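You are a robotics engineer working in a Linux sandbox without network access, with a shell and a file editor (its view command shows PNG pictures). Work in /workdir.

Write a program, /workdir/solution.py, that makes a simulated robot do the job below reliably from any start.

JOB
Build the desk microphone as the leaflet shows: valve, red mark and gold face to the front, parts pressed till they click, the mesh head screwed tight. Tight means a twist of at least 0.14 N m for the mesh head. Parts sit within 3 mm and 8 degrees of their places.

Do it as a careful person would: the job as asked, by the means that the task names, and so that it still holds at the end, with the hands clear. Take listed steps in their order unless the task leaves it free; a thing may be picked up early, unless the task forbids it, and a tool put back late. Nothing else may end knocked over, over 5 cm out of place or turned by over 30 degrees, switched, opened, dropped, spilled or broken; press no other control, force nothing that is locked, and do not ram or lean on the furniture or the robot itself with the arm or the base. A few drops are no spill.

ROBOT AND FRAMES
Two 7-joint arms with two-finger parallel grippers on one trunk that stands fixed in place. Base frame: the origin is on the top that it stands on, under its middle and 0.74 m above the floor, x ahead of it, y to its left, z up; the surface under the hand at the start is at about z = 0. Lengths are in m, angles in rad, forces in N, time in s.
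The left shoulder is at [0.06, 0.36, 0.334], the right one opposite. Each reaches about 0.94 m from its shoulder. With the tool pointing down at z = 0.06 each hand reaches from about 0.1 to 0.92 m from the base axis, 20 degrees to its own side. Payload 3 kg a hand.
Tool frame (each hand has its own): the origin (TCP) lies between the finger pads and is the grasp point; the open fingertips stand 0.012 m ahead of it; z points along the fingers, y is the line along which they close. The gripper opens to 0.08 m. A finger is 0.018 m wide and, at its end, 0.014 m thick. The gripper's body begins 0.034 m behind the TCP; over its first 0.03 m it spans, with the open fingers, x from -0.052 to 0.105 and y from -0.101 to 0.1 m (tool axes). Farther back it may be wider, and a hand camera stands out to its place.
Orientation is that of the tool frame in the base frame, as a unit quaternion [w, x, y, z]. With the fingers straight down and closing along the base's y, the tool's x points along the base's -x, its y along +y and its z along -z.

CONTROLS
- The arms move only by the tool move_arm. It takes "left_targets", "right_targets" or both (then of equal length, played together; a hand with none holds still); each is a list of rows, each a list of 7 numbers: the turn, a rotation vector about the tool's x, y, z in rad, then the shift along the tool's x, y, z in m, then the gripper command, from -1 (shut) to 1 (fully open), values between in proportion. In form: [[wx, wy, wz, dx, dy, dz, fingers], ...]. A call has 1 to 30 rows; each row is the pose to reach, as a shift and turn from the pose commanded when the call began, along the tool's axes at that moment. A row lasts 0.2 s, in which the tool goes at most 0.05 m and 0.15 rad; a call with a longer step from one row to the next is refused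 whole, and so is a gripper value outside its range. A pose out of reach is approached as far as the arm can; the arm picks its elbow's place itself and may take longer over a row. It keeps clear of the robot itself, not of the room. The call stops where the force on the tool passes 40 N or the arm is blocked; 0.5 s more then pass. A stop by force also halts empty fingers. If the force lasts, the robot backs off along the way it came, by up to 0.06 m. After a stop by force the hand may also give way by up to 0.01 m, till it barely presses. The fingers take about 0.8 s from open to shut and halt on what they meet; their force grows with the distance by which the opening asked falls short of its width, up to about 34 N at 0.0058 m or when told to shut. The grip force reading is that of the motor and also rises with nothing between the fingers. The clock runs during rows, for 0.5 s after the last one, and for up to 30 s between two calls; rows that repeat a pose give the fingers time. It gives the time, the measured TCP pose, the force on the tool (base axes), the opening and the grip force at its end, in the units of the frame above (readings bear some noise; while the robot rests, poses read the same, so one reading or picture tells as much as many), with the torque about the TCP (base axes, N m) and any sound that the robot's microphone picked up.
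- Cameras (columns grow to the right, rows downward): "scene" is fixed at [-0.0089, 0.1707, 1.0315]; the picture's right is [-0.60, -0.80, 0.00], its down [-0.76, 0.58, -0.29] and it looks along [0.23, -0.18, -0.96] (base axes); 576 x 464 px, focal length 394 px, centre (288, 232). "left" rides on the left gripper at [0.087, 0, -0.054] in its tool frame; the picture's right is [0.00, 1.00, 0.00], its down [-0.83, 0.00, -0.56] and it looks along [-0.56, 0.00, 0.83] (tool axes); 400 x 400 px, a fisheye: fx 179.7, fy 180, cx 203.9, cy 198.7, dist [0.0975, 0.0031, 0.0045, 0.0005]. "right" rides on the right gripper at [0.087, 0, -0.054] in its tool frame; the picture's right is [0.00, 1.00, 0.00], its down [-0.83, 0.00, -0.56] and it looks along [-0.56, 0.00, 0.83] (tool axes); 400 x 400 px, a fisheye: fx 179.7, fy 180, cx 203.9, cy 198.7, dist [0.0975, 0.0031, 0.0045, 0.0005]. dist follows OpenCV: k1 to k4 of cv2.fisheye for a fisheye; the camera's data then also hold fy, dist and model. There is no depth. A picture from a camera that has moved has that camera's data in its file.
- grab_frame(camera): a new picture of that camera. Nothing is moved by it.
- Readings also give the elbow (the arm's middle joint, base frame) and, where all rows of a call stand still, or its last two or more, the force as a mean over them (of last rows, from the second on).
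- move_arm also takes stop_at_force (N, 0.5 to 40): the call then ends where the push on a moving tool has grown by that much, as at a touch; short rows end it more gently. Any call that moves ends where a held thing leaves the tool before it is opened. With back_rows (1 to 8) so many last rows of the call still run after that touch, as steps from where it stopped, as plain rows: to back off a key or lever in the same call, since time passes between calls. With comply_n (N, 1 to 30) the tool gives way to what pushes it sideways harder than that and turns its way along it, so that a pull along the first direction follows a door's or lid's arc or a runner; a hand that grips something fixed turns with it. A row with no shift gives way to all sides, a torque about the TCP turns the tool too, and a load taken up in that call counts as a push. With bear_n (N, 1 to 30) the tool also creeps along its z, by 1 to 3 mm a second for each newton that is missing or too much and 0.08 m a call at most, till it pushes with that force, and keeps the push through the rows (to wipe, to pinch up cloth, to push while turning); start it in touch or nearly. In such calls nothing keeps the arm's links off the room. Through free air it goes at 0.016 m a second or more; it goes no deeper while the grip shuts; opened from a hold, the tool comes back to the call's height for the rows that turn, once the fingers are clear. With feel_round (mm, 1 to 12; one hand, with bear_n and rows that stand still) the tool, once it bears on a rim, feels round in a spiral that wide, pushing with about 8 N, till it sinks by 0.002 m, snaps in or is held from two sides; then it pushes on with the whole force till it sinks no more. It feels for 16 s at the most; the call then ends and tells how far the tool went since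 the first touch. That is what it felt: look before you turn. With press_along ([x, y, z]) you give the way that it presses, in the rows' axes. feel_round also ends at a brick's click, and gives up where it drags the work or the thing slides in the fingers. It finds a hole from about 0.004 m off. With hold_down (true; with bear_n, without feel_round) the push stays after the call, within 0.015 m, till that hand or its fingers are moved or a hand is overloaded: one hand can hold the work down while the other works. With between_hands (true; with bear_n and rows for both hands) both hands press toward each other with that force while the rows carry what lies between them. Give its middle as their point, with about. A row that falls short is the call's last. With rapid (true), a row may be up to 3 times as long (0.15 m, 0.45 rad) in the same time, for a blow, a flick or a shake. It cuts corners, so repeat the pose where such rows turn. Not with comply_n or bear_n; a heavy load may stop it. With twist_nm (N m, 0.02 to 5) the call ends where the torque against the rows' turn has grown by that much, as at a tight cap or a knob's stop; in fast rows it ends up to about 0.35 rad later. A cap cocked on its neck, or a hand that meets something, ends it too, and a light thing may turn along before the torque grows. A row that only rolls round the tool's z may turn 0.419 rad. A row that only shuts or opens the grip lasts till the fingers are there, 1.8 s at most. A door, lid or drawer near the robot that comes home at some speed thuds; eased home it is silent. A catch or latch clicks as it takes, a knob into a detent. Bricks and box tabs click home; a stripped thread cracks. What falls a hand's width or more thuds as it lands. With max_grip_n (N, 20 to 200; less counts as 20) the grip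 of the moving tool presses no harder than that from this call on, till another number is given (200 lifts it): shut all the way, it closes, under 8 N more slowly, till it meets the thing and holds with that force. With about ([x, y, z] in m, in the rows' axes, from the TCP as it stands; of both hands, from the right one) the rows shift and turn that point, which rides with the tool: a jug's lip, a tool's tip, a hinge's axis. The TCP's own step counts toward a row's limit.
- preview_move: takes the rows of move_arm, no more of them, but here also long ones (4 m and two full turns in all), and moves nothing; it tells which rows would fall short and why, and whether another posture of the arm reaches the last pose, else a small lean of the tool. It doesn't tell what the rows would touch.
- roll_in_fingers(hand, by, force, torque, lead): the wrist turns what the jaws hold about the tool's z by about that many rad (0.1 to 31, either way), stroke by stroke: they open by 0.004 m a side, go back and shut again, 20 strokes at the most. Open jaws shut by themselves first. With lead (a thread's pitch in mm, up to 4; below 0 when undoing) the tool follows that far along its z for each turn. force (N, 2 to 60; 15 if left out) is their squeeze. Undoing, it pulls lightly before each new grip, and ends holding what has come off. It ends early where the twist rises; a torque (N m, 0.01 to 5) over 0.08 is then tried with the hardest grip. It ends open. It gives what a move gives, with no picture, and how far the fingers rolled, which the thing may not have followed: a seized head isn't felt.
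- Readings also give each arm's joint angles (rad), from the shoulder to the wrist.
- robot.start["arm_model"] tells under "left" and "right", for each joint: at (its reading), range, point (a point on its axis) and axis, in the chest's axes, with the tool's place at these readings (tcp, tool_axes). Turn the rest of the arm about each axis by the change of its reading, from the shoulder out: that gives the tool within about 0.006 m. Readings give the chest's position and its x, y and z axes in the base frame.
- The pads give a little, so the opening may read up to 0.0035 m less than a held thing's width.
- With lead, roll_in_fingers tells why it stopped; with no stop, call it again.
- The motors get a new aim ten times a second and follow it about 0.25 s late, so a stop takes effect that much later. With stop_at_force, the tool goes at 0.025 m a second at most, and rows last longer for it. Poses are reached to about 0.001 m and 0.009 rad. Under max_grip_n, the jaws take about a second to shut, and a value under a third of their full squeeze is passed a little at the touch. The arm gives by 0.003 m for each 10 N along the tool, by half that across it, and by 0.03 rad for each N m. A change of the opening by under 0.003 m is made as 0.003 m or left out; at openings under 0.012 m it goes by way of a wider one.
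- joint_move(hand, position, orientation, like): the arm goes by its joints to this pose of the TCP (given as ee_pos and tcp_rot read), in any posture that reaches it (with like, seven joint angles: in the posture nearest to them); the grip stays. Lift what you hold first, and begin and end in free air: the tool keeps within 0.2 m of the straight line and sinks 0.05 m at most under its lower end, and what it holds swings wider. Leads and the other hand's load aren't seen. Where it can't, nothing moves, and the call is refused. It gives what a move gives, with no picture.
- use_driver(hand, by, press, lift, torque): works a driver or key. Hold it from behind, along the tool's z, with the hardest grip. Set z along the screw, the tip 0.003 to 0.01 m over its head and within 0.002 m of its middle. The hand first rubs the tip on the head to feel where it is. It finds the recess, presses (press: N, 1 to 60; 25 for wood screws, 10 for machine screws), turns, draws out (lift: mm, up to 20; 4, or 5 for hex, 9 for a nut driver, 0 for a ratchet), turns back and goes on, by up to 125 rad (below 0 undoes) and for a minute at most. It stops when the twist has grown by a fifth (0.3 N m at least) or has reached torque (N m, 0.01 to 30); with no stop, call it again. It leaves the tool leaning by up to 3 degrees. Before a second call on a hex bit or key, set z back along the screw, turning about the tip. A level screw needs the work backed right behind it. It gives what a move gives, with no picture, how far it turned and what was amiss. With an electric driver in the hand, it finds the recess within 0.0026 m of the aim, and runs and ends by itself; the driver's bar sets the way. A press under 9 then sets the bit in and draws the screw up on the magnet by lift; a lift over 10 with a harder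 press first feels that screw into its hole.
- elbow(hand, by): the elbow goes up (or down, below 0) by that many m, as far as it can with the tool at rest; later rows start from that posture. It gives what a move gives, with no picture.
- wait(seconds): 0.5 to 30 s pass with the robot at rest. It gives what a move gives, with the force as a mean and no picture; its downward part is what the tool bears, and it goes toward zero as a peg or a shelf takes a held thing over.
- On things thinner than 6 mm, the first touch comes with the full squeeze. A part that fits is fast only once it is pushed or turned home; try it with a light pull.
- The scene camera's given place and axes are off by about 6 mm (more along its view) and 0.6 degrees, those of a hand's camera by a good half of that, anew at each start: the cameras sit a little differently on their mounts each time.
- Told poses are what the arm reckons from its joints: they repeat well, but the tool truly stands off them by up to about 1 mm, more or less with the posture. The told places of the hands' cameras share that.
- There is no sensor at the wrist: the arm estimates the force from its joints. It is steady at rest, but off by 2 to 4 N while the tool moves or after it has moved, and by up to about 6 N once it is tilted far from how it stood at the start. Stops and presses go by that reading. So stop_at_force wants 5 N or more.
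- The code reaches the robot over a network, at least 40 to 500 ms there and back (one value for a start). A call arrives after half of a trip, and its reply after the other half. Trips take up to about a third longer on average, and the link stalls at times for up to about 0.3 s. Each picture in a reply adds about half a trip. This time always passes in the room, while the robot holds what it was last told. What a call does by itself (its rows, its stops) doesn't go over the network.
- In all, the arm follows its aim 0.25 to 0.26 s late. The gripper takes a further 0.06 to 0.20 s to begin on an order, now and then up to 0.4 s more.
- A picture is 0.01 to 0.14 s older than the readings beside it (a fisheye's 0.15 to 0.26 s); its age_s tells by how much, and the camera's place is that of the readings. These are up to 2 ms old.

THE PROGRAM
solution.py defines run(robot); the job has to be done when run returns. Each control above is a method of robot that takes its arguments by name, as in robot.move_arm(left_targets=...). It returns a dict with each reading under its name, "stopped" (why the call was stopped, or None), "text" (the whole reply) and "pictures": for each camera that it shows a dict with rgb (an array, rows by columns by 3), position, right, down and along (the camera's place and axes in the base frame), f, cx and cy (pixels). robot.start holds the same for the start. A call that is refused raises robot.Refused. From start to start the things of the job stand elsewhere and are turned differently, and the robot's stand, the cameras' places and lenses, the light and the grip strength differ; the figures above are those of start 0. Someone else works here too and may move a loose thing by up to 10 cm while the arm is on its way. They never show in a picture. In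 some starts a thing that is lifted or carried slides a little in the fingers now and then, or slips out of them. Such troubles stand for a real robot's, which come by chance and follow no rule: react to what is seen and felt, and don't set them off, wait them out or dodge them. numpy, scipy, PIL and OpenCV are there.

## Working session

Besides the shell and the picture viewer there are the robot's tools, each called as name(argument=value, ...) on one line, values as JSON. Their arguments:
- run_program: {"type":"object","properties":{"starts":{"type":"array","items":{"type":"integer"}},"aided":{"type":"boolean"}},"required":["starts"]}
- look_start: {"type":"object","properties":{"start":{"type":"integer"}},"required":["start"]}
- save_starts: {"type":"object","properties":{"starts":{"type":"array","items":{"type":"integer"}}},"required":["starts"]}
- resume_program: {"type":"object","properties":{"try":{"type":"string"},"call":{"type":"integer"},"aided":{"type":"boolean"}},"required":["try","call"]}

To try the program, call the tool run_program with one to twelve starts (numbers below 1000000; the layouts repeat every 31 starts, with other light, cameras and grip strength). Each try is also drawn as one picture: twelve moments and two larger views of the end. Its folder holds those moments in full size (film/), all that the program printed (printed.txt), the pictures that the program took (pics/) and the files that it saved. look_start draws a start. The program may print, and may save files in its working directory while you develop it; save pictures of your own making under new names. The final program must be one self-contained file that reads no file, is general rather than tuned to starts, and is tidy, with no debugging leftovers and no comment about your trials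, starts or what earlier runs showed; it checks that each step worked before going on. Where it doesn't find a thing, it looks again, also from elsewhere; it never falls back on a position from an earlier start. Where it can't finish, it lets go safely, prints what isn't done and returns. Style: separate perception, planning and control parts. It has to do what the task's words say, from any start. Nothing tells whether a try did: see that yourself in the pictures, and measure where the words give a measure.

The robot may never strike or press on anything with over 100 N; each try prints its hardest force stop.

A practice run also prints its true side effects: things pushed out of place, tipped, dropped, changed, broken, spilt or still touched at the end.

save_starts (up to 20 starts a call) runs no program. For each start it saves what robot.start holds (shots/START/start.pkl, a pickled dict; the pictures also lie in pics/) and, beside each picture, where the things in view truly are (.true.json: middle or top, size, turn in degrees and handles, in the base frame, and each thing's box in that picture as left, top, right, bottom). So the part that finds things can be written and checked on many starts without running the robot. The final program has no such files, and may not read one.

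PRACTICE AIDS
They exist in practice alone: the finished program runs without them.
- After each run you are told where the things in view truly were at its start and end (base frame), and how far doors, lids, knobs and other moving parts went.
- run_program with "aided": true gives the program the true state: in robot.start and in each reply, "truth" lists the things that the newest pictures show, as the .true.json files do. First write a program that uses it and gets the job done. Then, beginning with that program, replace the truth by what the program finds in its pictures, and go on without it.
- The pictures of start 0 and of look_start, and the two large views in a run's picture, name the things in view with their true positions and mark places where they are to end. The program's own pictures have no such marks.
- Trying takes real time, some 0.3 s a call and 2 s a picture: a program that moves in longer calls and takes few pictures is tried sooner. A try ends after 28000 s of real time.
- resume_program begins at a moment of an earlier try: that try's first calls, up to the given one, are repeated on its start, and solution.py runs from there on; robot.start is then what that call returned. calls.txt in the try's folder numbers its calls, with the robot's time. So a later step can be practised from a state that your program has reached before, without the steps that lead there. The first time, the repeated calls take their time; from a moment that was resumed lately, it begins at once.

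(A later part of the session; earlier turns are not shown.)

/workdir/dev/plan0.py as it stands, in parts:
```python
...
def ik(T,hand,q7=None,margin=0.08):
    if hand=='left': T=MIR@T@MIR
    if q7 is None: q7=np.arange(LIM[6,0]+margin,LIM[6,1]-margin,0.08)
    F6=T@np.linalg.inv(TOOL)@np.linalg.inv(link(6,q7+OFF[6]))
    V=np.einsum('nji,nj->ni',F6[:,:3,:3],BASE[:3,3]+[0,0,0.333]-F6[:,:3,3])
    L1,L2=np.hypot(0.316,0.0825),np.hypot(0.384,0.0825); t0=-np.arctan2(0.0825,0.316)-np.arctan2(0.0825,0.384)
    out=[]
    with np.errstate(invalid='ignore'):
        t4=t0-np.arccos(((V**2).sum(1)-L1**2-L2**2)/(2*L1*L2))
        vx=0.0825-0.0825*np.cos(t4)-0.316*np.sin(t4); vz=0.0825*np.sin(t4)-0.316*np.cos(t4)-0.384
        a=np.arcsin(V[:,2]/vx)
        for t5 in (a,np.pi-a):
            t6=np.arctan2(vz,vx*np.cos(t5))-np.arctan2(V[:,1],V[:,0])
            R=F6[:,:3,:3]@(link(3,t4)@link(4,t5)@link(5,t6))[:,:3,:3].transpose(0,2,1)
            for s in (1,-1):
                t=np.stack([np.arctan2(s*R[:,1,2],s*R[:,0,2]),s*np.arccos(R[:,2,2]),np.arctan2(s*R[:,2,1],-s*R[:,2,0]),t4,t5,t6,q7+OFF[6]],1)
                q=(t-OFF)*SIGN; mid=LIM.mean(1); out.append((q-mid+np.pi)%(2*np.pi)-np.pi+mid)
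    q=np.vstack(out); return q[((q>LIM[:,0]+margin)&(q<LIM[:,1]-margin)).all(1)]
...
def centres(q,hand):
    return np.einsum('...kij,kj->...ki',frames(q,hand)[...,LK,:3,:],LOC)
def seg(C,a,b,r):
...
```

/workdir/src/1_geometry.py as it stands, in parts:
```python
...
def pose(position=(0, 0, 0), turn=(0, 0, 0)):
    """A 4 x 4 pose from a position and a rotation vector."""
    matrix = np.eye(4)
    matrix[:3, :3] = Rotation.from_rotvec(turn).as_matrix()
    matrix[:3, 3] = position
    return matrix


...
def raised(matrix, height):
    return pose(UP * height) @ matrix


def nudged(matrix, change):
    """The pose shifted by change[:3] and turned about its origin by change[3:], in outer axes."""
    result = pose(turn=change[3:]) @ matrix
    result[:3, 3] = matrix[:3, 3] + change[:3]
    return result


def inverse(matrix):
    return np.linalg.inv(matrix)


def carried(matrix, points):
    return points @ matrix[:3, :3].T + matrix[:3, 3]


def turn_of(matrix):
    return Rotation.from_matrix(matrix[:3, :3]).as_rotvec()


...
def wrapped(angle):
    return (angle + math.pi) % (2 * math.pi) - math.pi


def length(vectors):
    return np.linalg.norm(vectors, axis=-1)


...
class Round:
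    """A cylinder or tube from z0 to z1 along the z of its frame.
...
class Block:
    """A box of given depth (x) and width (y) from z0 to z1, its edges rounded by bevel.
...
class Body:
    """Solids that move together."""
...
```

View /workdir/dev/m.png

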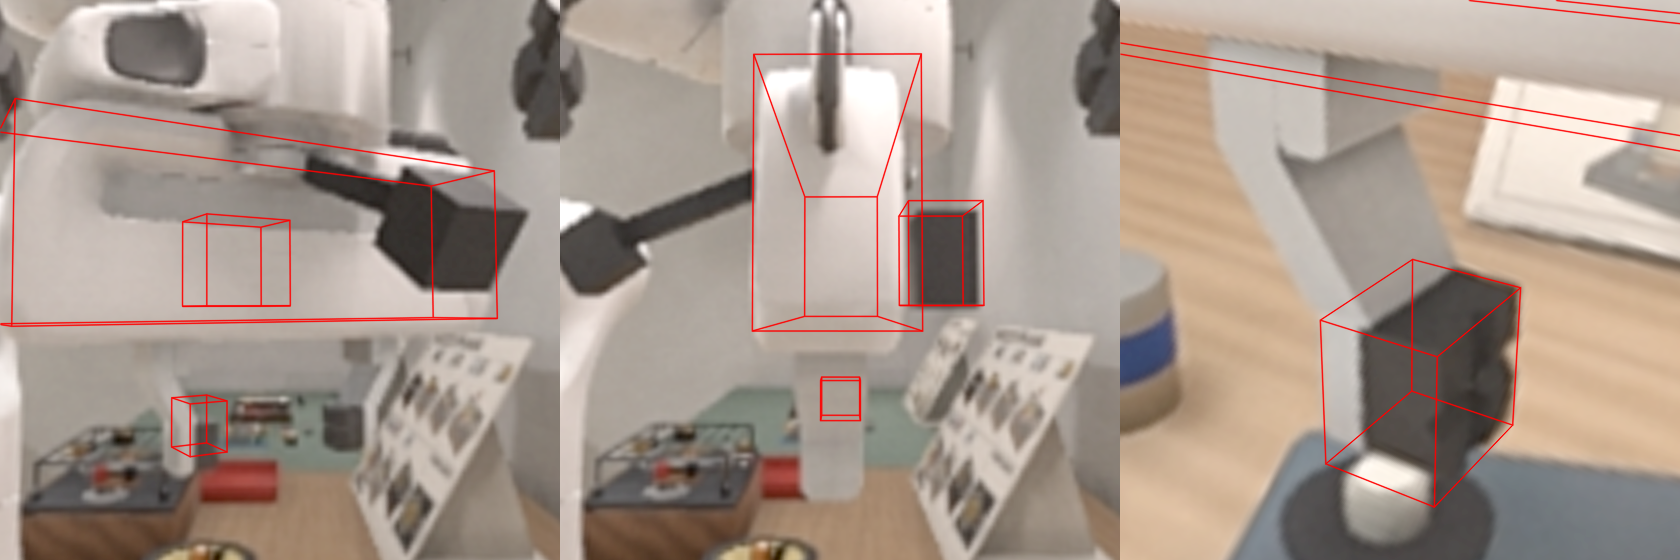

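```bash
cd /workdir/src && cat > 4_planning.py <<'EOF'
# ======================================================================================
# Planning
# ======================================================================================

# The right arm as (offset, rise, twist) for each joint; the left arm is its mirror image.
LINKS = ((0, 0.333, 0), (0, 0, -90), (0, 0.316, 90), (0.0825, 0, 90),
         (-0.0825, 0.384, -90), (0, 0, 90), (0.088, 0, 90))
JOINT_SIGNS = np.array([1, 1, 1, -1, 1, -1, 1])
JOINT_ZEROS = np.array([0, 0, 0, 0, 0, math.pi, math.pi / 4])
JOINT_RANGES = np.array([(-2.862, 2.862), (-1.728, 1.728), (-2.862, 2.862), (0.105, 3.037),
                         (-2.862, 2.862), (-0.576, 3.124), (-3.648, 2.077)])
JOINT_RESERVE = 0.1
ARM_BASE = pose((0.06, -0.36, 0.001))
FLANGE_TO_TOOL = pose((0, 0, 0.207), (0, 0, 0.75 * math.pi))
MIRROR = np.diag([1.0, -1.0, 1.0, 1.0])
TOOL = 8  # index of the tool among an arm's frames

# Balls (x, y, z, radius) that fill each link, in its frame.
LINK_BALLS = (
    ((0, 0, 50, 72), (-80, 0, 40, 70), (0, 0, 100, 62)),
    ((0, -70, 0, 60), (0, -30, 0, 60), (0, -20, -60, 60), (0, 0, -120, 58), (0, 0, -170, 56)),
    ((0, 0, 30, 60), (0, 0, 70, 60), (0, -60, 20, 60), (0, -120, 0, 58), (0, -170, 0, 56)),
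    ((0, 0, -60, 55), (0, 0, -100, 57), (40, 20, -30, 55), (82, 60, 0, 52), (82, 20, 0, 55)),
    ((0, 0, 20, 55), (0, 0, 60, 52), (-40, 30, 20, 55), (-82, 95, 0, 57), (-82, 60, 0, 55)),
    ((0, 40, 0, 50), (0, 80, 0, 50), (0, 0, -220, 57), (0, 40, -180, 45), (0, 70, -140, 35),
     (0, 85, -100, 33), (0, 90, -60, 35)),
    ((0, 0, 10, 50), (45, 0, 0, 45), (88, 35, 0, 47), (88, -10, 0, 47)),
    ((0, 0, 75, 46), (30, 30, 80, 25), (50, 50, 85, 20)),
)
GRIPPER_BALLS = (
    [(x, y, -46, 12) for x in (-9, 9) for y in range(-90, 91, 18)]
    + [(0, y, -76, 25) for y in (-77, -55, 55, 77)] + [(0, y, -80, 30) for y in (-26, 0, 26)]
    + [(-41, y, z, 12) for y in (-11, 11) for z in (-50, -68)]
    + [(88, 0, -58, 20), (62, 0, -72, 8), (44, 0, -79, 8)]
)
MAST = Body([Round(0, 0, 0, 85, 45), Round(-15, 0, 0, 1100, 22, frame=pose(turn=(0, -0.1, 0)))])
MAST_BRACKET = Body([Block(-15, 0, 87, 105, 170, 54)])

REST_POSTURE = np.array([0.6, -0.35, -0.6, 1.55, 0.0, 1.7, 0.0])  # high above the bench
EASY_POSTURE = np.array([0.9, 0.0, 0.0, 2.3, 0.0, 0.8, 0.0])
POSTURE_WEIGHTS = np.array([0.5, 0.5, 0.7, 0.1, 0.7, 0.2, 0.15])
AMPLE = 0.02  # more slack than this is no better


def other_hand(hand):
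    return HANDS[1 - HANDS.index(hand)]


def link_pose(index, angle):
    offset, rise, twist = LINKS[index]
    ct, st = math.cos(math.radians(twist)), math.sin(math.radians(twist))
    c, s, one = np.cos(angle), np.sin(angle), np.ones_like(angle)
    rows = ((c, -s, 0 * one, offset * one), (s * ct, c * ct, -st * one, -rise * st * one),
            (s * st, c * st, ct * one, rise * ct * one), (0 * one, 0 * one, 0 * one, one))
    return np.stack([np.stack(row, -1) for row in rows], -2)


def arm_frames(hand, joints):
    """Poses of the base, the seven links and the tool, for one posture or many."""
    angles = np.asarray(joints) * JOINT_SIGNS + JOINT_ZEROS
    frames = [np.broadcast_to(ARM_BASE, angles.shape[:-1] + (4, 4))]
    for index in range(7):
        frames.append(frames[-1] @ link_pose(index, angles[..., index]))
    frames = np.stack(frames + [frames[-1] @ FLANGE_TO_TOOL], -3)
    if hand == "left":
        frames = MIRROR @ frames
        frames[..., TOOL, :, :] = frames[..., TOOL, :, :] @ MIRROR
    return frames


def postures(hand, tool, step=0.12):
    """Postures that reach a tool pose, on four branches for each angle of the last joint.

    The order is the same for every pose; rows that are out of reach hold NaN.
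    """
    tool = MIRROR @ tool @ MIRROR if hand == "left" else tool
    low, high = JOINT_RANGES[:, 0] + JOINT_RESERVE, JOINT_RANGES[:, 1] - JOINT_RESERVE
    q7 = np.arange(low[6] + 0.01, high[6], step) + JOINT_ZEROS[6]
    wrist = tool @ inverse(FLANGE_TO_TOOL) @ inverse(link_pose(6, q7))
    shoulder = ARM_BASE[:3, 3] + UP * LINKS[0][1]
    span = np.einsum("nji,nj->ni", wrist[:, :3, :3], shoulder - wrist[:, :3, 3])
    bend, upper, fore = LINKS[3][0], LINKS[2][1], LINKS[4][1]
    first, second = math.hypot(upper, bend), math.hypot(fore, bend)
    found = []
    with np.errstate(invalid="ignore"):
        q4 = (-math.atan2(bend, upper) - math.atan2(bend, fore)
              - np.arccos((length(span) ** 2 - first ** 2 - second ** 2) / (2 * first * second)))
        across = bend - bend * np.cos(q4) - upper * np.sin(q4)
        along = bend * np.sin(q4) - upper * np.cos(q4) - fore
        roll = np.arcsin(span[:, 2] / across)
        for q5 in (roll, math.pi - roll):
            q6 = np.arctan2(along, across * np.cos(q5)) - np.arctan2(span[:, 1], span[:, 0])
            lower = link_pose(3, q4) @ link_pose(4, q5) @ link_pose(5, q6)
            turn = wrist[:, :3, :3] @ lower[:, :3, :3].transpose(0, 2, 1)
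            for sign in (1, -1):
                q1 = np.arctan2(sign * turn[:, 1, 2], sign * turn[:, 0, 2])
                q3 = np.arctan2(sign * turn[:, 2, 1], -sign * turn[:, 2, 0])
                found.append(np.stack([q1, sign * np.arccos(turn[:, 2, 2]), q3, q4, q5, q6, q7], 1))
    middle = JOINT_RANGES.mean(1)
    joints = middle + wrapped((np.vstack(found) - JOINT_ZEROS) * JOINT_SIGNS - middle)
    joints[~((joints > low) & (joints < high)).all(1)] = np.nan
    return joints


def tool_balls(gap):
    """Balls (in metres) that fill the gripper, opened by gap."""
    side = gap / 2 / MM
    fingers = [(x, sign * (side + out), z, radius) for sign in (1, -1) for x, out, z, radius in
               ((-2, 7, 5, 7), (2, 7, 5, 7), (0, 8, -7, 9), (0, 14, -20, 11), (0, 14, -31, 12))]
    return np.array(GRIPPER_BALLS + fingers) * MM


def filling_balls(body):
    """Balls that fill a body's solids roughly, in the axes that its pose is given in."""
    balls = []
    for solid in body.solids:
        half = solid.half if isinstance(solid, Block) else np.array([solid.radius, solid.radius, solid.half])
        radius = max(min(half), 3 * MM)
        steps = [np.linspace(-1, 1, math.ceil(max(h - radius, 0) / radius * 1.5) + 1) * max(h - radius, 0)
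                 for h in half]
        centres = np.stack(np.meshgrid(*steps), -1).reshape(-1, 3)
        centres = centres[solid.distance(carried(solid.pose, centres)) < -0.8 * min(min(half), radius)]
        balls.append(np.column_stack([carried(body.pose @ solid.pose, centres), np.full(len(centres), radius)]))
    return np.vstack(balls)


ARM_BALLS = np.array([ball for balls in LINK_BALLS for ball in balls]) * MM
BALL_LINKS = np.array([link for link, balls in enumerate(LINK_BALLS) for _ in balls])


def arm_centres(frames):
    local = np.column_stack([ARM_BALLS[:, :3], np.ones(len(ARM_BALLS))])
    return np.einsum("...kij,kj->...ki", frames[..., BALL_LINKS, :3, :], local)


def gap_between(centres, radii, other_centres, other_radii):
    """The least distance between two sets of balls, for each posture."""
    other_centres = np.broadcast_to(other_centres, centres.shape[:-2] + other_centres.shape[-2:])
    square = ((centres ** 2).sum(-1)[..., None] + (other_centres ** 2).sum(-1)[..., None, :]
              - 2 * centres @ np.swapaxes(other_centres, -1, -2))
    return (np.sqrt(np.maximum(square, 0)) - radii[:, None] - other_radii).min((-1, -2))


class Space:
    """What one arm has to keep clear of. Slack is the distance left beyond the safety margins."""

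    def __init__(self, hand, obstacles, other_joints, gap, load=None):
        self.hand, self.obstacles = hand, obstacles
        self.tool = tool_balls(gap)
        self.load = np.zeros((0, 4)) if load is None else filling_balls(load)
        frames = arm_frames(other_hand(hand), other_joints)
        other_tool = tool_balls(0.08)[::3]
        self.other_centres = np.vstack([arm_centres(frames), carried(frames[TOOL], other_tool[:, :3])])
        self.other_radii = np.concatenate([ARM_BALLS[:, 3], other_tool[:, 3] + 0.01])

    def distance(self, centres, radii):
        return np.min([(body.distance(centres) - radii).min(-1) for body in self.obstacles], 0)

    def tool_slack(self, tools):
        """Slack of the gripper and its load alone, for tool poses."""
        balls = np.vstack([self.tool, self.load])
        centres = np.einsum("nij,kj->nki", tools[:, :3, :3], balls[:, :3]) + tools[:, None, :3, 3]
        radii, body = balls[:, 3], slice(0, len(GRIPPER_BALLS))
        return np.min([self.distance(centres, radii) - 0.003,
                       (centres[:, body, 2] - radii[body]).min(-1) - 0.004,
                       (MAST.distance(centres) - radii).min(-1) - 0.004,
                       (MAST_BRACKET.distance(centres) - radii).min(-1) + 0.001], 0)

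    def arm_slack(self, joints):
        """Slack of the links against the room, and of the whole arm against the robot."""
        frames = arm_frames(self.hand, joints)
        centres, radii = arm_centres(frames), ARM_BALLS[:, 3]
        tools, balls = frames[:, TOOL], np.vstack([self.tool, self.load])
        gripper = np.einsum("nij,kj->nki", tools[:, :3, :3], balls[:, :3]) + tools[:, None, :3, 3]
        moving, outer, inner, fore = BALL_LINKS >= 3, BALL_LINKS >= 5, BALL_LINKS <= 2, BALL_LINKS == 5
        return np.min([
            self.distance(centres[:, moving], radii[moving]) - 0.015,
            (centres[:, moving, 2] - radii[moving]).min(-1) - 0.02,
            (MAST.distance(centres[:, moving]) - radii[moving]).min(-1) - 0.008,
            (MAST_BRACKET.distance(centres[:, moving]) - radii[moving]).min(-1) - 0.004,
            gap_between(centres[:, moving], radii[moving], self.other_centres, self.other_radii) - 0.012,
            gap_between(gripper, balls[:, 3], self.other_centres, self.other_radii) - 0.012,
            gap_between(centres[:, outer], radii[outer], centres[:, inner], radii[inner]) - 0.012,
            gap_between(gripper, balls[:, 3], centres[:, inner], radii[inner]) - 0.012,
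            gap_between(gripper, balls[:, 3], centres[:, fore], radii[fore]) - 0.002], 0)

    def slack(self, joints):
        joints = np.atleast_2d(joints)
        tools = arm_frames(self.hand, joints)[:, TOOL]
        slack = np.minimum(self.arm_slack(joints), self.tool_slack(tools))
        balls = np.vstack([self.tool, self.load])
        lowest = (tools[:, 2, :3] @ balls[:, :3].T + tools[:, 2, 3:] - balls[:, 3]).min(-1)
        return np.minimum(slack, lowest - 0.01)

    def stroke(self, tools, near=None):
        """The best posture to begin a straight move through tool poses: (cost, slack, posture)."""
        joints = np.stack([postures(self.hand, tool) for tool in tools])
        smooth = np.abs(np.diff(joints, axis=0)).max((0, 2), initial=0) < 0.5
        joints = joints[:, smooth & ~np.isnan(joints).any((0, 2))]
        if not joints.shape[1]:
            return math.inf, -math.inf, None
        slack = self.arm_slack(joints.reshape(-1, 7)).reshape(joints.shape[:2]).min(0)
        reserve = np.minimum(joints - JOINT_RANGES[:, 0], JOINT_RANGES[:, 1] - joints).min((0, 2))
        cost = (slack_cost(slack) + 0.25 * np.abs(joints[0] - EASY_POSTURE) @ POSTURE_WEIGHTS
                + 2 * np.maximum(0.35 - reserve, 0))
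        if near is not None:
            cost += 0.1 * np.abs(joints[0] - near).sum(1)
        best = cost.argmin()
        return cost[best], slack[best], joints[0, best]

    def passable(self, start, goal, least):
        count = max(2, math.ceil(np.abs(goal - start).max() / 0.03))
        line = start + np.linspace(0, 1, count + 1)[:, None] * (goal - start)
        from_ends = np.minimum(np.abs(line - start).max(1), np.abs(line - goal).max(1))
        return bool((self.slack(line) >= least + np.minimum(0.04 * from_ends, 0.008)).all())

    def route(self, start, goal):
        """Postures that lead from start to goal by straight joint moves, or None."""
        least = min(0.0, *self.slack([start, goal])) - 0.001
        if self.passable(start, goal, least):
            return [goal]
        random = np.random.default_rng(0)
        trees = [[(start, None)], [(goal, None)]]
        low, high = JOINT_RANGES[:, 0] + JOINT_RESERVE, JOINT_RANGES[:, 1] - JOINT_RESERVE
        for attempt in range(400):
            grown, facing = trees[attempt % 2], trees[1 - attempt % 2]
            if attempt < 16:
                aim = self.lifted(grown[0][0], 0.04 * (1 + attempt // 2))
            else:
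                aim = grown[random.integers(len(grown))][0] + random.normal(0, random.uniform(0.1, 0.6), 7)
            if aim is None or self.slack(aim := np.clip(aim, low, high))[0] < 0.005:
                continue
            parent = min(grown, key=lambda node: length(node[0] - aim))
            if not self.passable(parent[0], aim, least):
                continue
            grown.append((aim, parent))
            for partner in sorted(facing, key=lambda node: length(node[0] - aim))[:2]:
                if self.passable(aim, partner[0], least):
                    ends = (grown[-1], partner) if attempt % 2 == 0 else (partner, grown[-1])
                    return self.shortened(lineage(ends[0])[::-1] + lineage(ends[1]), least)[1:]
        return None

    def lifted(self, joints, height):
        """The nearest posture that has the tool so much higher."""
        options = postures(self.hand, raised(arm_frames(self.hand, joints)[TOOL], height), 0.04)
        options = options[~np.isnan(options).any(1)]
        return options[length(options - joints).argmin()] if len(options) else None

    def shortened(self, path, least):
        short = [0]
        while short[-1] < len(path) - 1:
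            here = short[-1]
            short.append(next((k for k in range(len(path) - 1, here + 1, -1)
                               if self.passable(path[here], path[k], least)), here + 1))
        return [path[k] for k in short]


def lineage(node):
    return [node[0]] + (lineage(node[1]) if node[1] else [])


def slack_cost(slack):
    shortfall = np.maximum(AMPLE - slack, 0) / AMPLE
    return 2 * shortfall ** 2 + np.where(slack < 0, 10 * shortfall, 0)


def direct_legs(hand, start, goal):
    """Splits a straight joint move into legs on which the tool stays near its own straight line."""
    share = np.linspace(0, 1, 13)[:, None]
    track = arm_frames(hand, start + share * (goal - start))[:, TOOL, :3, 3]
    bow = length(track - track[0] - share * (track[-1] - track[0])).max()
    sag = min(track[0, 2], track[-1, 2]) - track[:, 2].min()
    if bow < 0.12 and sag < 0.03:
        return [goal]
    middle = (start + goal) / 2
    return direct_legs(hand, start, middle) + direct_legs(hand, middle, goal)


def tool_pose(position, yaw, pitch=0.0):
    """Fingers down, the camera trailing the heading yaw; pitch swings the fingers toward that heading."""
    return pose(position, (0, 0, yaw)) @ pose(turn=(0, math.pi - pitch, 0))
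EOF
cat > 5_control.py <<'EOF'
# ======================================================================================
# Control
# ======================================================================================

class Trouble(Exception):
    """A step went wrong in a way that calls for a fresh look and another try."""


class Rig:
    """The robot and its latest readings."""

    def __init__(self, robot):
        self.robot, self.readings = robot, robot.start
        self.arms = {hand: Arm(self, hand) for hand in HANDS}

    def call(self, control, **arguments):
        self.readings = getattr(self.robot, control)(**arguments)
        return self.readings

    def picture(self, camera):
        return self.robot.grab_frame(camera=camera)["pictures"][camera]


class Arm:
    """One arm. aim is the tool pose last commanded, which the robot holds to within its friction."""

    def __init__(self, rig, hand):
        self.rig, self.hand = rig, hand
        self.aim, self.opening = self.tool, self.gap

    def reading(self, name):
        return self.rig.readings[f"{self.hand}_{name}"]

    @property
    def tool(self):
        w, x, y, z = self.reading("tcp_rot")
        return pose(self.reading("ee_pos"), Rotation.from_quat([x, y, z, w]).as_rotvec())

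    @property
    def joints(self):
        return np.array(self.reading("joint angles"))

    @property
    def gap(self):
        return self.reading("finger_gap")

    @property
    def force(self):
        return np.array(self.reading("wrist_force"))

    def row(self, tool):
        change = inverse(self.aim) @ tool
        fingers = min(1.0, max(-1.0, self.opening / 0.04 - 1))
        return [*map(float, turn_of(change)), *map(float, change[:3, 3]), fingers]

    def play(self, tools, **options):
        """Runs one call through tool poses. Returns why it stopped, or None."""
        reply = self.rig.call("move_arm", **{f"{self.hand}_targets": [self.row(t) for t in tools]}, **options)
        self.aim = self.tool if reply["stopped"] else tools[-1]
        return reply["stopped"]

    def move(self, goal, speed=0.15, dwell=0, **options):
        """Moves the tool straight to a pose. Returns why it stopped, or None."""
        start = self.aim
        shift, turn = goal[:3, 3] - start[:3, 3], turn_of(goal @ inverse(start))
        count = max(1, math.ceil(length(shift) / (0.2 * speed)), math.ceil(length(turn) / 0.12))
        tools = [nudged(start, np.concatenate([shift, turn]) * k / count) for k in range(1, count + 1)]
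        tools += [goal] * dwell
        for first in range(0, len(tools), 30):
            if stopped := self.play(tools[first:first + 30], **options):
                return stopped
        return None

    def fingers(self, opening, **options):
        self.opening = opening
        return self.play([self.aim], **options)

    def swing(self, joints):
        """Moves by the joints to a posture. Returns why it stopped, or None."""
        tool = arm_frames(self.hand, joints)[TOOL]
        x, y, z, w = Rotation.from_matrix(tool[:3, :3]).as_quat().tolist()
        reply = self.rig.call("joint_move", hand=self.hand, position=tool[:3, 3].tolist(),
                              orientation=[w, x, y, z], like=np.asarray(joints).tolist())
        self.aim = self.tool if reply["stopped"] else tool
        return reply["stopped"]

    def follow(self, path):
        for goal in path:
            for leg in direct_legs(self.hand, self.joints, goal):
                if stopped := self.swing(leg):
                    return stopped
        return None
EOF
```

```text
(no output)
```

```bash
cd /workdir; ls; ls dev src runs; wc -l src/* dev/*.py
```

```text
dev
pics
runs
shots
solution.py
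src
start0
dev:
__pycache__
body.py
cam.py
fit0.py
kin.py
m.png
m2.png
par.pkl
par2.pkl
plan0.py
rig.py
t1.py
t2.py
t3.py

runs:
003_start3
004_start3
005_start3
006_start3
007_start3
008_start9

src:
0_head.py
1_geometry.py
4_planning.py
5_control.py
   23 src/0_head.py
  188 src/1_geometry.py
  281 src/4_planning.py
   92 src/5_control.py
   26 dev/body.py
   72 dev/cam.py
   93 dev/fit0.py
   31 dev/kin.py
   87 dev/plan0.py
   39 dev/rig.py
    9 dev/t1.py
   22 dev/t2.py
   10 dev/t3.py
  973 total
```

```bash
cd /workdir; cat src/0_head.py src/1_geometry.py
```

```text
"""Builds the desk microphone of the leaflet with a two-armed robot.

The file has six parts:
  geometry    poses and simple solids
  the kit     shape, grip and seat of every part, in the leaflet's order
  perception  finds the parts in pictures and fits their shapes to the edges seen
  planning    arm postures, clearances, grips and routes
  control     the robot's calls, as moves of one hand
  the job     fetch, align, press and check, part by part

Lengths are in metres, except in the tables of solids, which are in millimetres.
A thing's own frame has its origin in the middle of its underside, x to its back and z up.
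"""
import math
from dataclasses import dataclass, field

import cv2
import numpy as np
from scipy.spatial.transform import Rotation

MM = 1e-3
UP = np.array([0.0, 0.0, 1.0])
HANDS = ("left", "right")
# ======================================================================================
# Geometry
# ======================================================================================

def pose(position=(0, 0, 0), turn=(0, 0, 0)):
    """A 4 x 4 pose from a position and a rotation vector."""
    matrix = np.eye(4)
    matrix[:3, :3] = Rotation.from_rotvec(turn).as_matrix()
    matrix[:3, 3] = position
    return matrix


def standing(x, y, yaw=0.0, z=0.0):
    return pose((x, y, z), (0, 0, yaw))


def raised(matrix, height):
    return pose(UP * height) @ matrix


def nudged(matrix, change):
    """The pose shifted by change[:3] and turned about its origin by change[3:], in outer axes."""
    result = pose(turn=change[3:]) @ matrix
    result[:3, 3] = matrix[:3, 3] + change[:3]
    return result


def inverse(matrix):
    return np.linalg.inv(matrix)


def carried(matrix, points):
    return points @ matrix[:3, :3].T + matrix[:3, 3]


def turn_of(matrix):
    return Rotation.from_matrix(matrix[:3, :3]).as_rotvec()


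def yaw_of(matrix):
    return math.atan2(matrix[1, 0], matrix[0, 0])


def lean_of(matrix):
    return math.acos(np.clip(matrix[2, 2], -1, 1))


def wrapped(angle):
    return (angle + math.pi) % (2 * math.pi) - math.pi


def length(vectors):
    return np.linalg.norm(vectors, axis=-1)


def unit(vectors):
    return vectors / (length(vectors)[..., None] + 1e-12)


def excess_distance(excess):
    """Signed distance from a solid, given how far points lie beyond each pair of its faces."""
    return length(np.maximum(excess, 0)) + np.minimum(excess.max(-1), 0)


def slab_span(start, step, half):
    """The stretch of the lines start + t * step that lies within +-half."""
    step = np.where(np.abs(step) < 1e-12, 1e-12, step)
    ends = (-half - start) / step, (half - start) / step
    return np.minimum(*ends), np.maximum(*ends)


def circle_span(start, step, radius):
    """The stretch of the plane lines start + t * step that lies within a circle."""
    a = (step ** 2).sum(-1) + 1e-18
    middle = -(start * step).sum(-1) / a
    square = middle ** 2 - ((start ** 2).sum(-1) - radius ** 2) / a
    half = np.sqrt(np.maximum(square, 0))
    return middle - half, middle + half


class Round:
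    """A cylinder or tube from z0 to z1 along the z of its frame.

    show names the edges that pictures show well: t top rim, b bottom rim, s sides,
    h upper rim of the hole, l lower rim of the hole.
    """

    def __init__(self, x, y, z0, z1, radius, hole=0, show="", frame=np.eye(4)):
        self.pose = frame @ pose((x * MM, y * MM, (z0 + z1) / 2 * MM))
        self.half, self.radius, self.hole, self.show = (z1 - z0) / 2 * MM, radius * MM, hole * MM, show

    def distance(self, points):
        points = (points - self.pose[:3, 3]) @ self.pose[:3, :3]
        reach = np.hypot(points[..., 0], points[..., 1]) - self.radius
        return excess_distance(np.stack([reach, np.abs(points[..., 2]) - self.half], -1))

    def hides(self, points, eye, grow):
        start = (points - self.pose[:3, 3]) @ self.pose[:3, :3]
        step = (eye - points) @ self.pose[:3, :3]
        near, far = circle_span(start[:, :2], step[:, :2], self.radius + grow)
        low, high = slab_span(start[:, 2], step[:, 2], max(self.half + grow, 0))
        near, far = np.maximum(np.maximum(near, low), 0), np.minimum(np.minimum(far, high), 1)
        if not self.hole:
            return near < far
        hole_near, hole_far = circle_span(start[:, :2], step[:, :2], self.hole - grow)
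        return (near < far) & ((near < hole_near) | (far > hole_far))

    def edges(self, eye, spacing):
        """Points on the edges as seen from eye, and the edges' directions there."""
        eye = (eye - self.pose[:3, 3]) @ self.pose[:3, :3]
        points, directions = [np.zeros((0, 3))], [np.zeros((0, 3))]
        rims = {"t": (self.half, self.radius), "b": (-self.half, self.radius),
                "h": (self.half, self.hole), "l": (-self.half, self.hole)}
        for z, radius in (rims[name] for name in self.show if name in rims):
            angle = np.linspace(0, 2 * math.pi, max(12, int(2 * math.pi * radius / spacing)), endpoint=False)
            outward = np.stack([np.cos(angle), np.sin(angle), 0 * angle], 1)
            points.append(outward * radius + UP * z)
            directions.append(np.cross(UP, outward))
        if "s" in self.show and length(eye[:2]) > 1.2 * self.radius:
            heights = spread(self.half, spacing)[:, None] * UP
            for side in (1, -1):
                angle = math.atan2(eye[1], eye[0]) + side * math.acos(self.radius / length(eye[:2]))
                points.append(heights + self.radius * np.array([math.cos(angle), math.sin(angle), 0]))
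                directions.append(np.tile(UP, (len(heights), 1)))
        return carried(self.pose, np.vstack(points)), np.vstack(directions) @ self.pose[:3, :3].T


class Block:
    """A box of given depth (x) and width (y) from z0 to z1, its edges rounded by bevel.

    show names the edges that pictures show well: t top, b bottom, s upright ones.
    With o, only those of them count that lie on the box's outline.
    """

    def __init__(self, x, y, z0, z1, depth, width, bevel=0, show="", frame=np.eye(4)):
        self.pose = frame @ pose((x * MM, y * MM, (z0 + z1) / 2 * MM))
        self.half, self.bevel, self.show = np.array([depth, width, z1 - z0]) / 2 * MM, bevel * MM, show

    def distance(self, points):
        return excess_distance(np.abs((points - self.pose[:3, 3]) @ self.pose[:3, :3]) - self.half)

    def hides(self, points, eye, grow):
        start = (points - self.pose[:3, 3]) @ self.pose[:3, :3]
        half = np.maximum(self.half + grow - 0.3 * self.bevel, 0)
        near, far = slab_span(start, (eye - points) @ self.pose[:3, :3], half)
        return np.maximum(near.max(1), 0) < np.minimum(far.min(1), 1)

    def edges(self, eye, spacing):
        """Points on the edges as seen from eye, and the edges' directions there."""
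        eye = (eye - self.pose[:3, 3]) @ self.pose[:3, :3]
        core = self.half - self.bevel
        points, directions = [np.zeros((0, 3))], [np.zeros((0, 3))]
        for along, (a, b) in enumerate(((1, 2), (0, 2), (0, 1))):
            for side_a, side_b in ((1, 1), (1, -1), (-1, 1), (-1, -1)):
                faces_seen = int(side_a * eye[a] > self.half[a]) + int(side_b * eye[b] > self.half[b])
                name = "s" if along == 2 else "t" if side_b > 0 else "b"
                if name not in self.show or faces_seen == 0 or ("o" in self.show and faces_seen == 2):
                    continue
                direction = np.eye(3)[along]
                line = spread(core[along], spacing)[:, None] * direction
                line[:, a], line[:, b] = side_a * core[a], side_b * core[b]
                outward = unit(np.cross(direction, eye - line))
                outward *= np.sign(outward[:, a] * side_a + outward[:, b] * side_b)[:, None]
                points.append(line + outward * self.bevel)
                directions.append(np.tile(direction, (len(line), 1)))
        return carried(self.pose, np.vstack(points)), np.vstack(directions) @ self.pose[:3, :3].T


def spread(half, spacing):
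    """Evenly spaced places within +-half that keep away from both ends."""
    count = max(1, round(2 * half / spacing))
    return np.linspace(-half, half, count + 2)[1:-1]


@dataclass
class Body:
    """Solids that move together."""
    solids: list
    pose: np.ndarray = field(default_factory=lambda: np.eye(4))

    def distance(self, points):
        points = carried(inverse(self.pose), points)
        return np.min([solid.distance(points) for solid in self.solids], 0)

    def hides(self, points, eye, grow):
        into = inverse(self.pose)
        points, eye = carried(into, points), carried(into, eye)
        return np.any([solid.hides(points, eye, grow) for solid in self.solids], 0)
```

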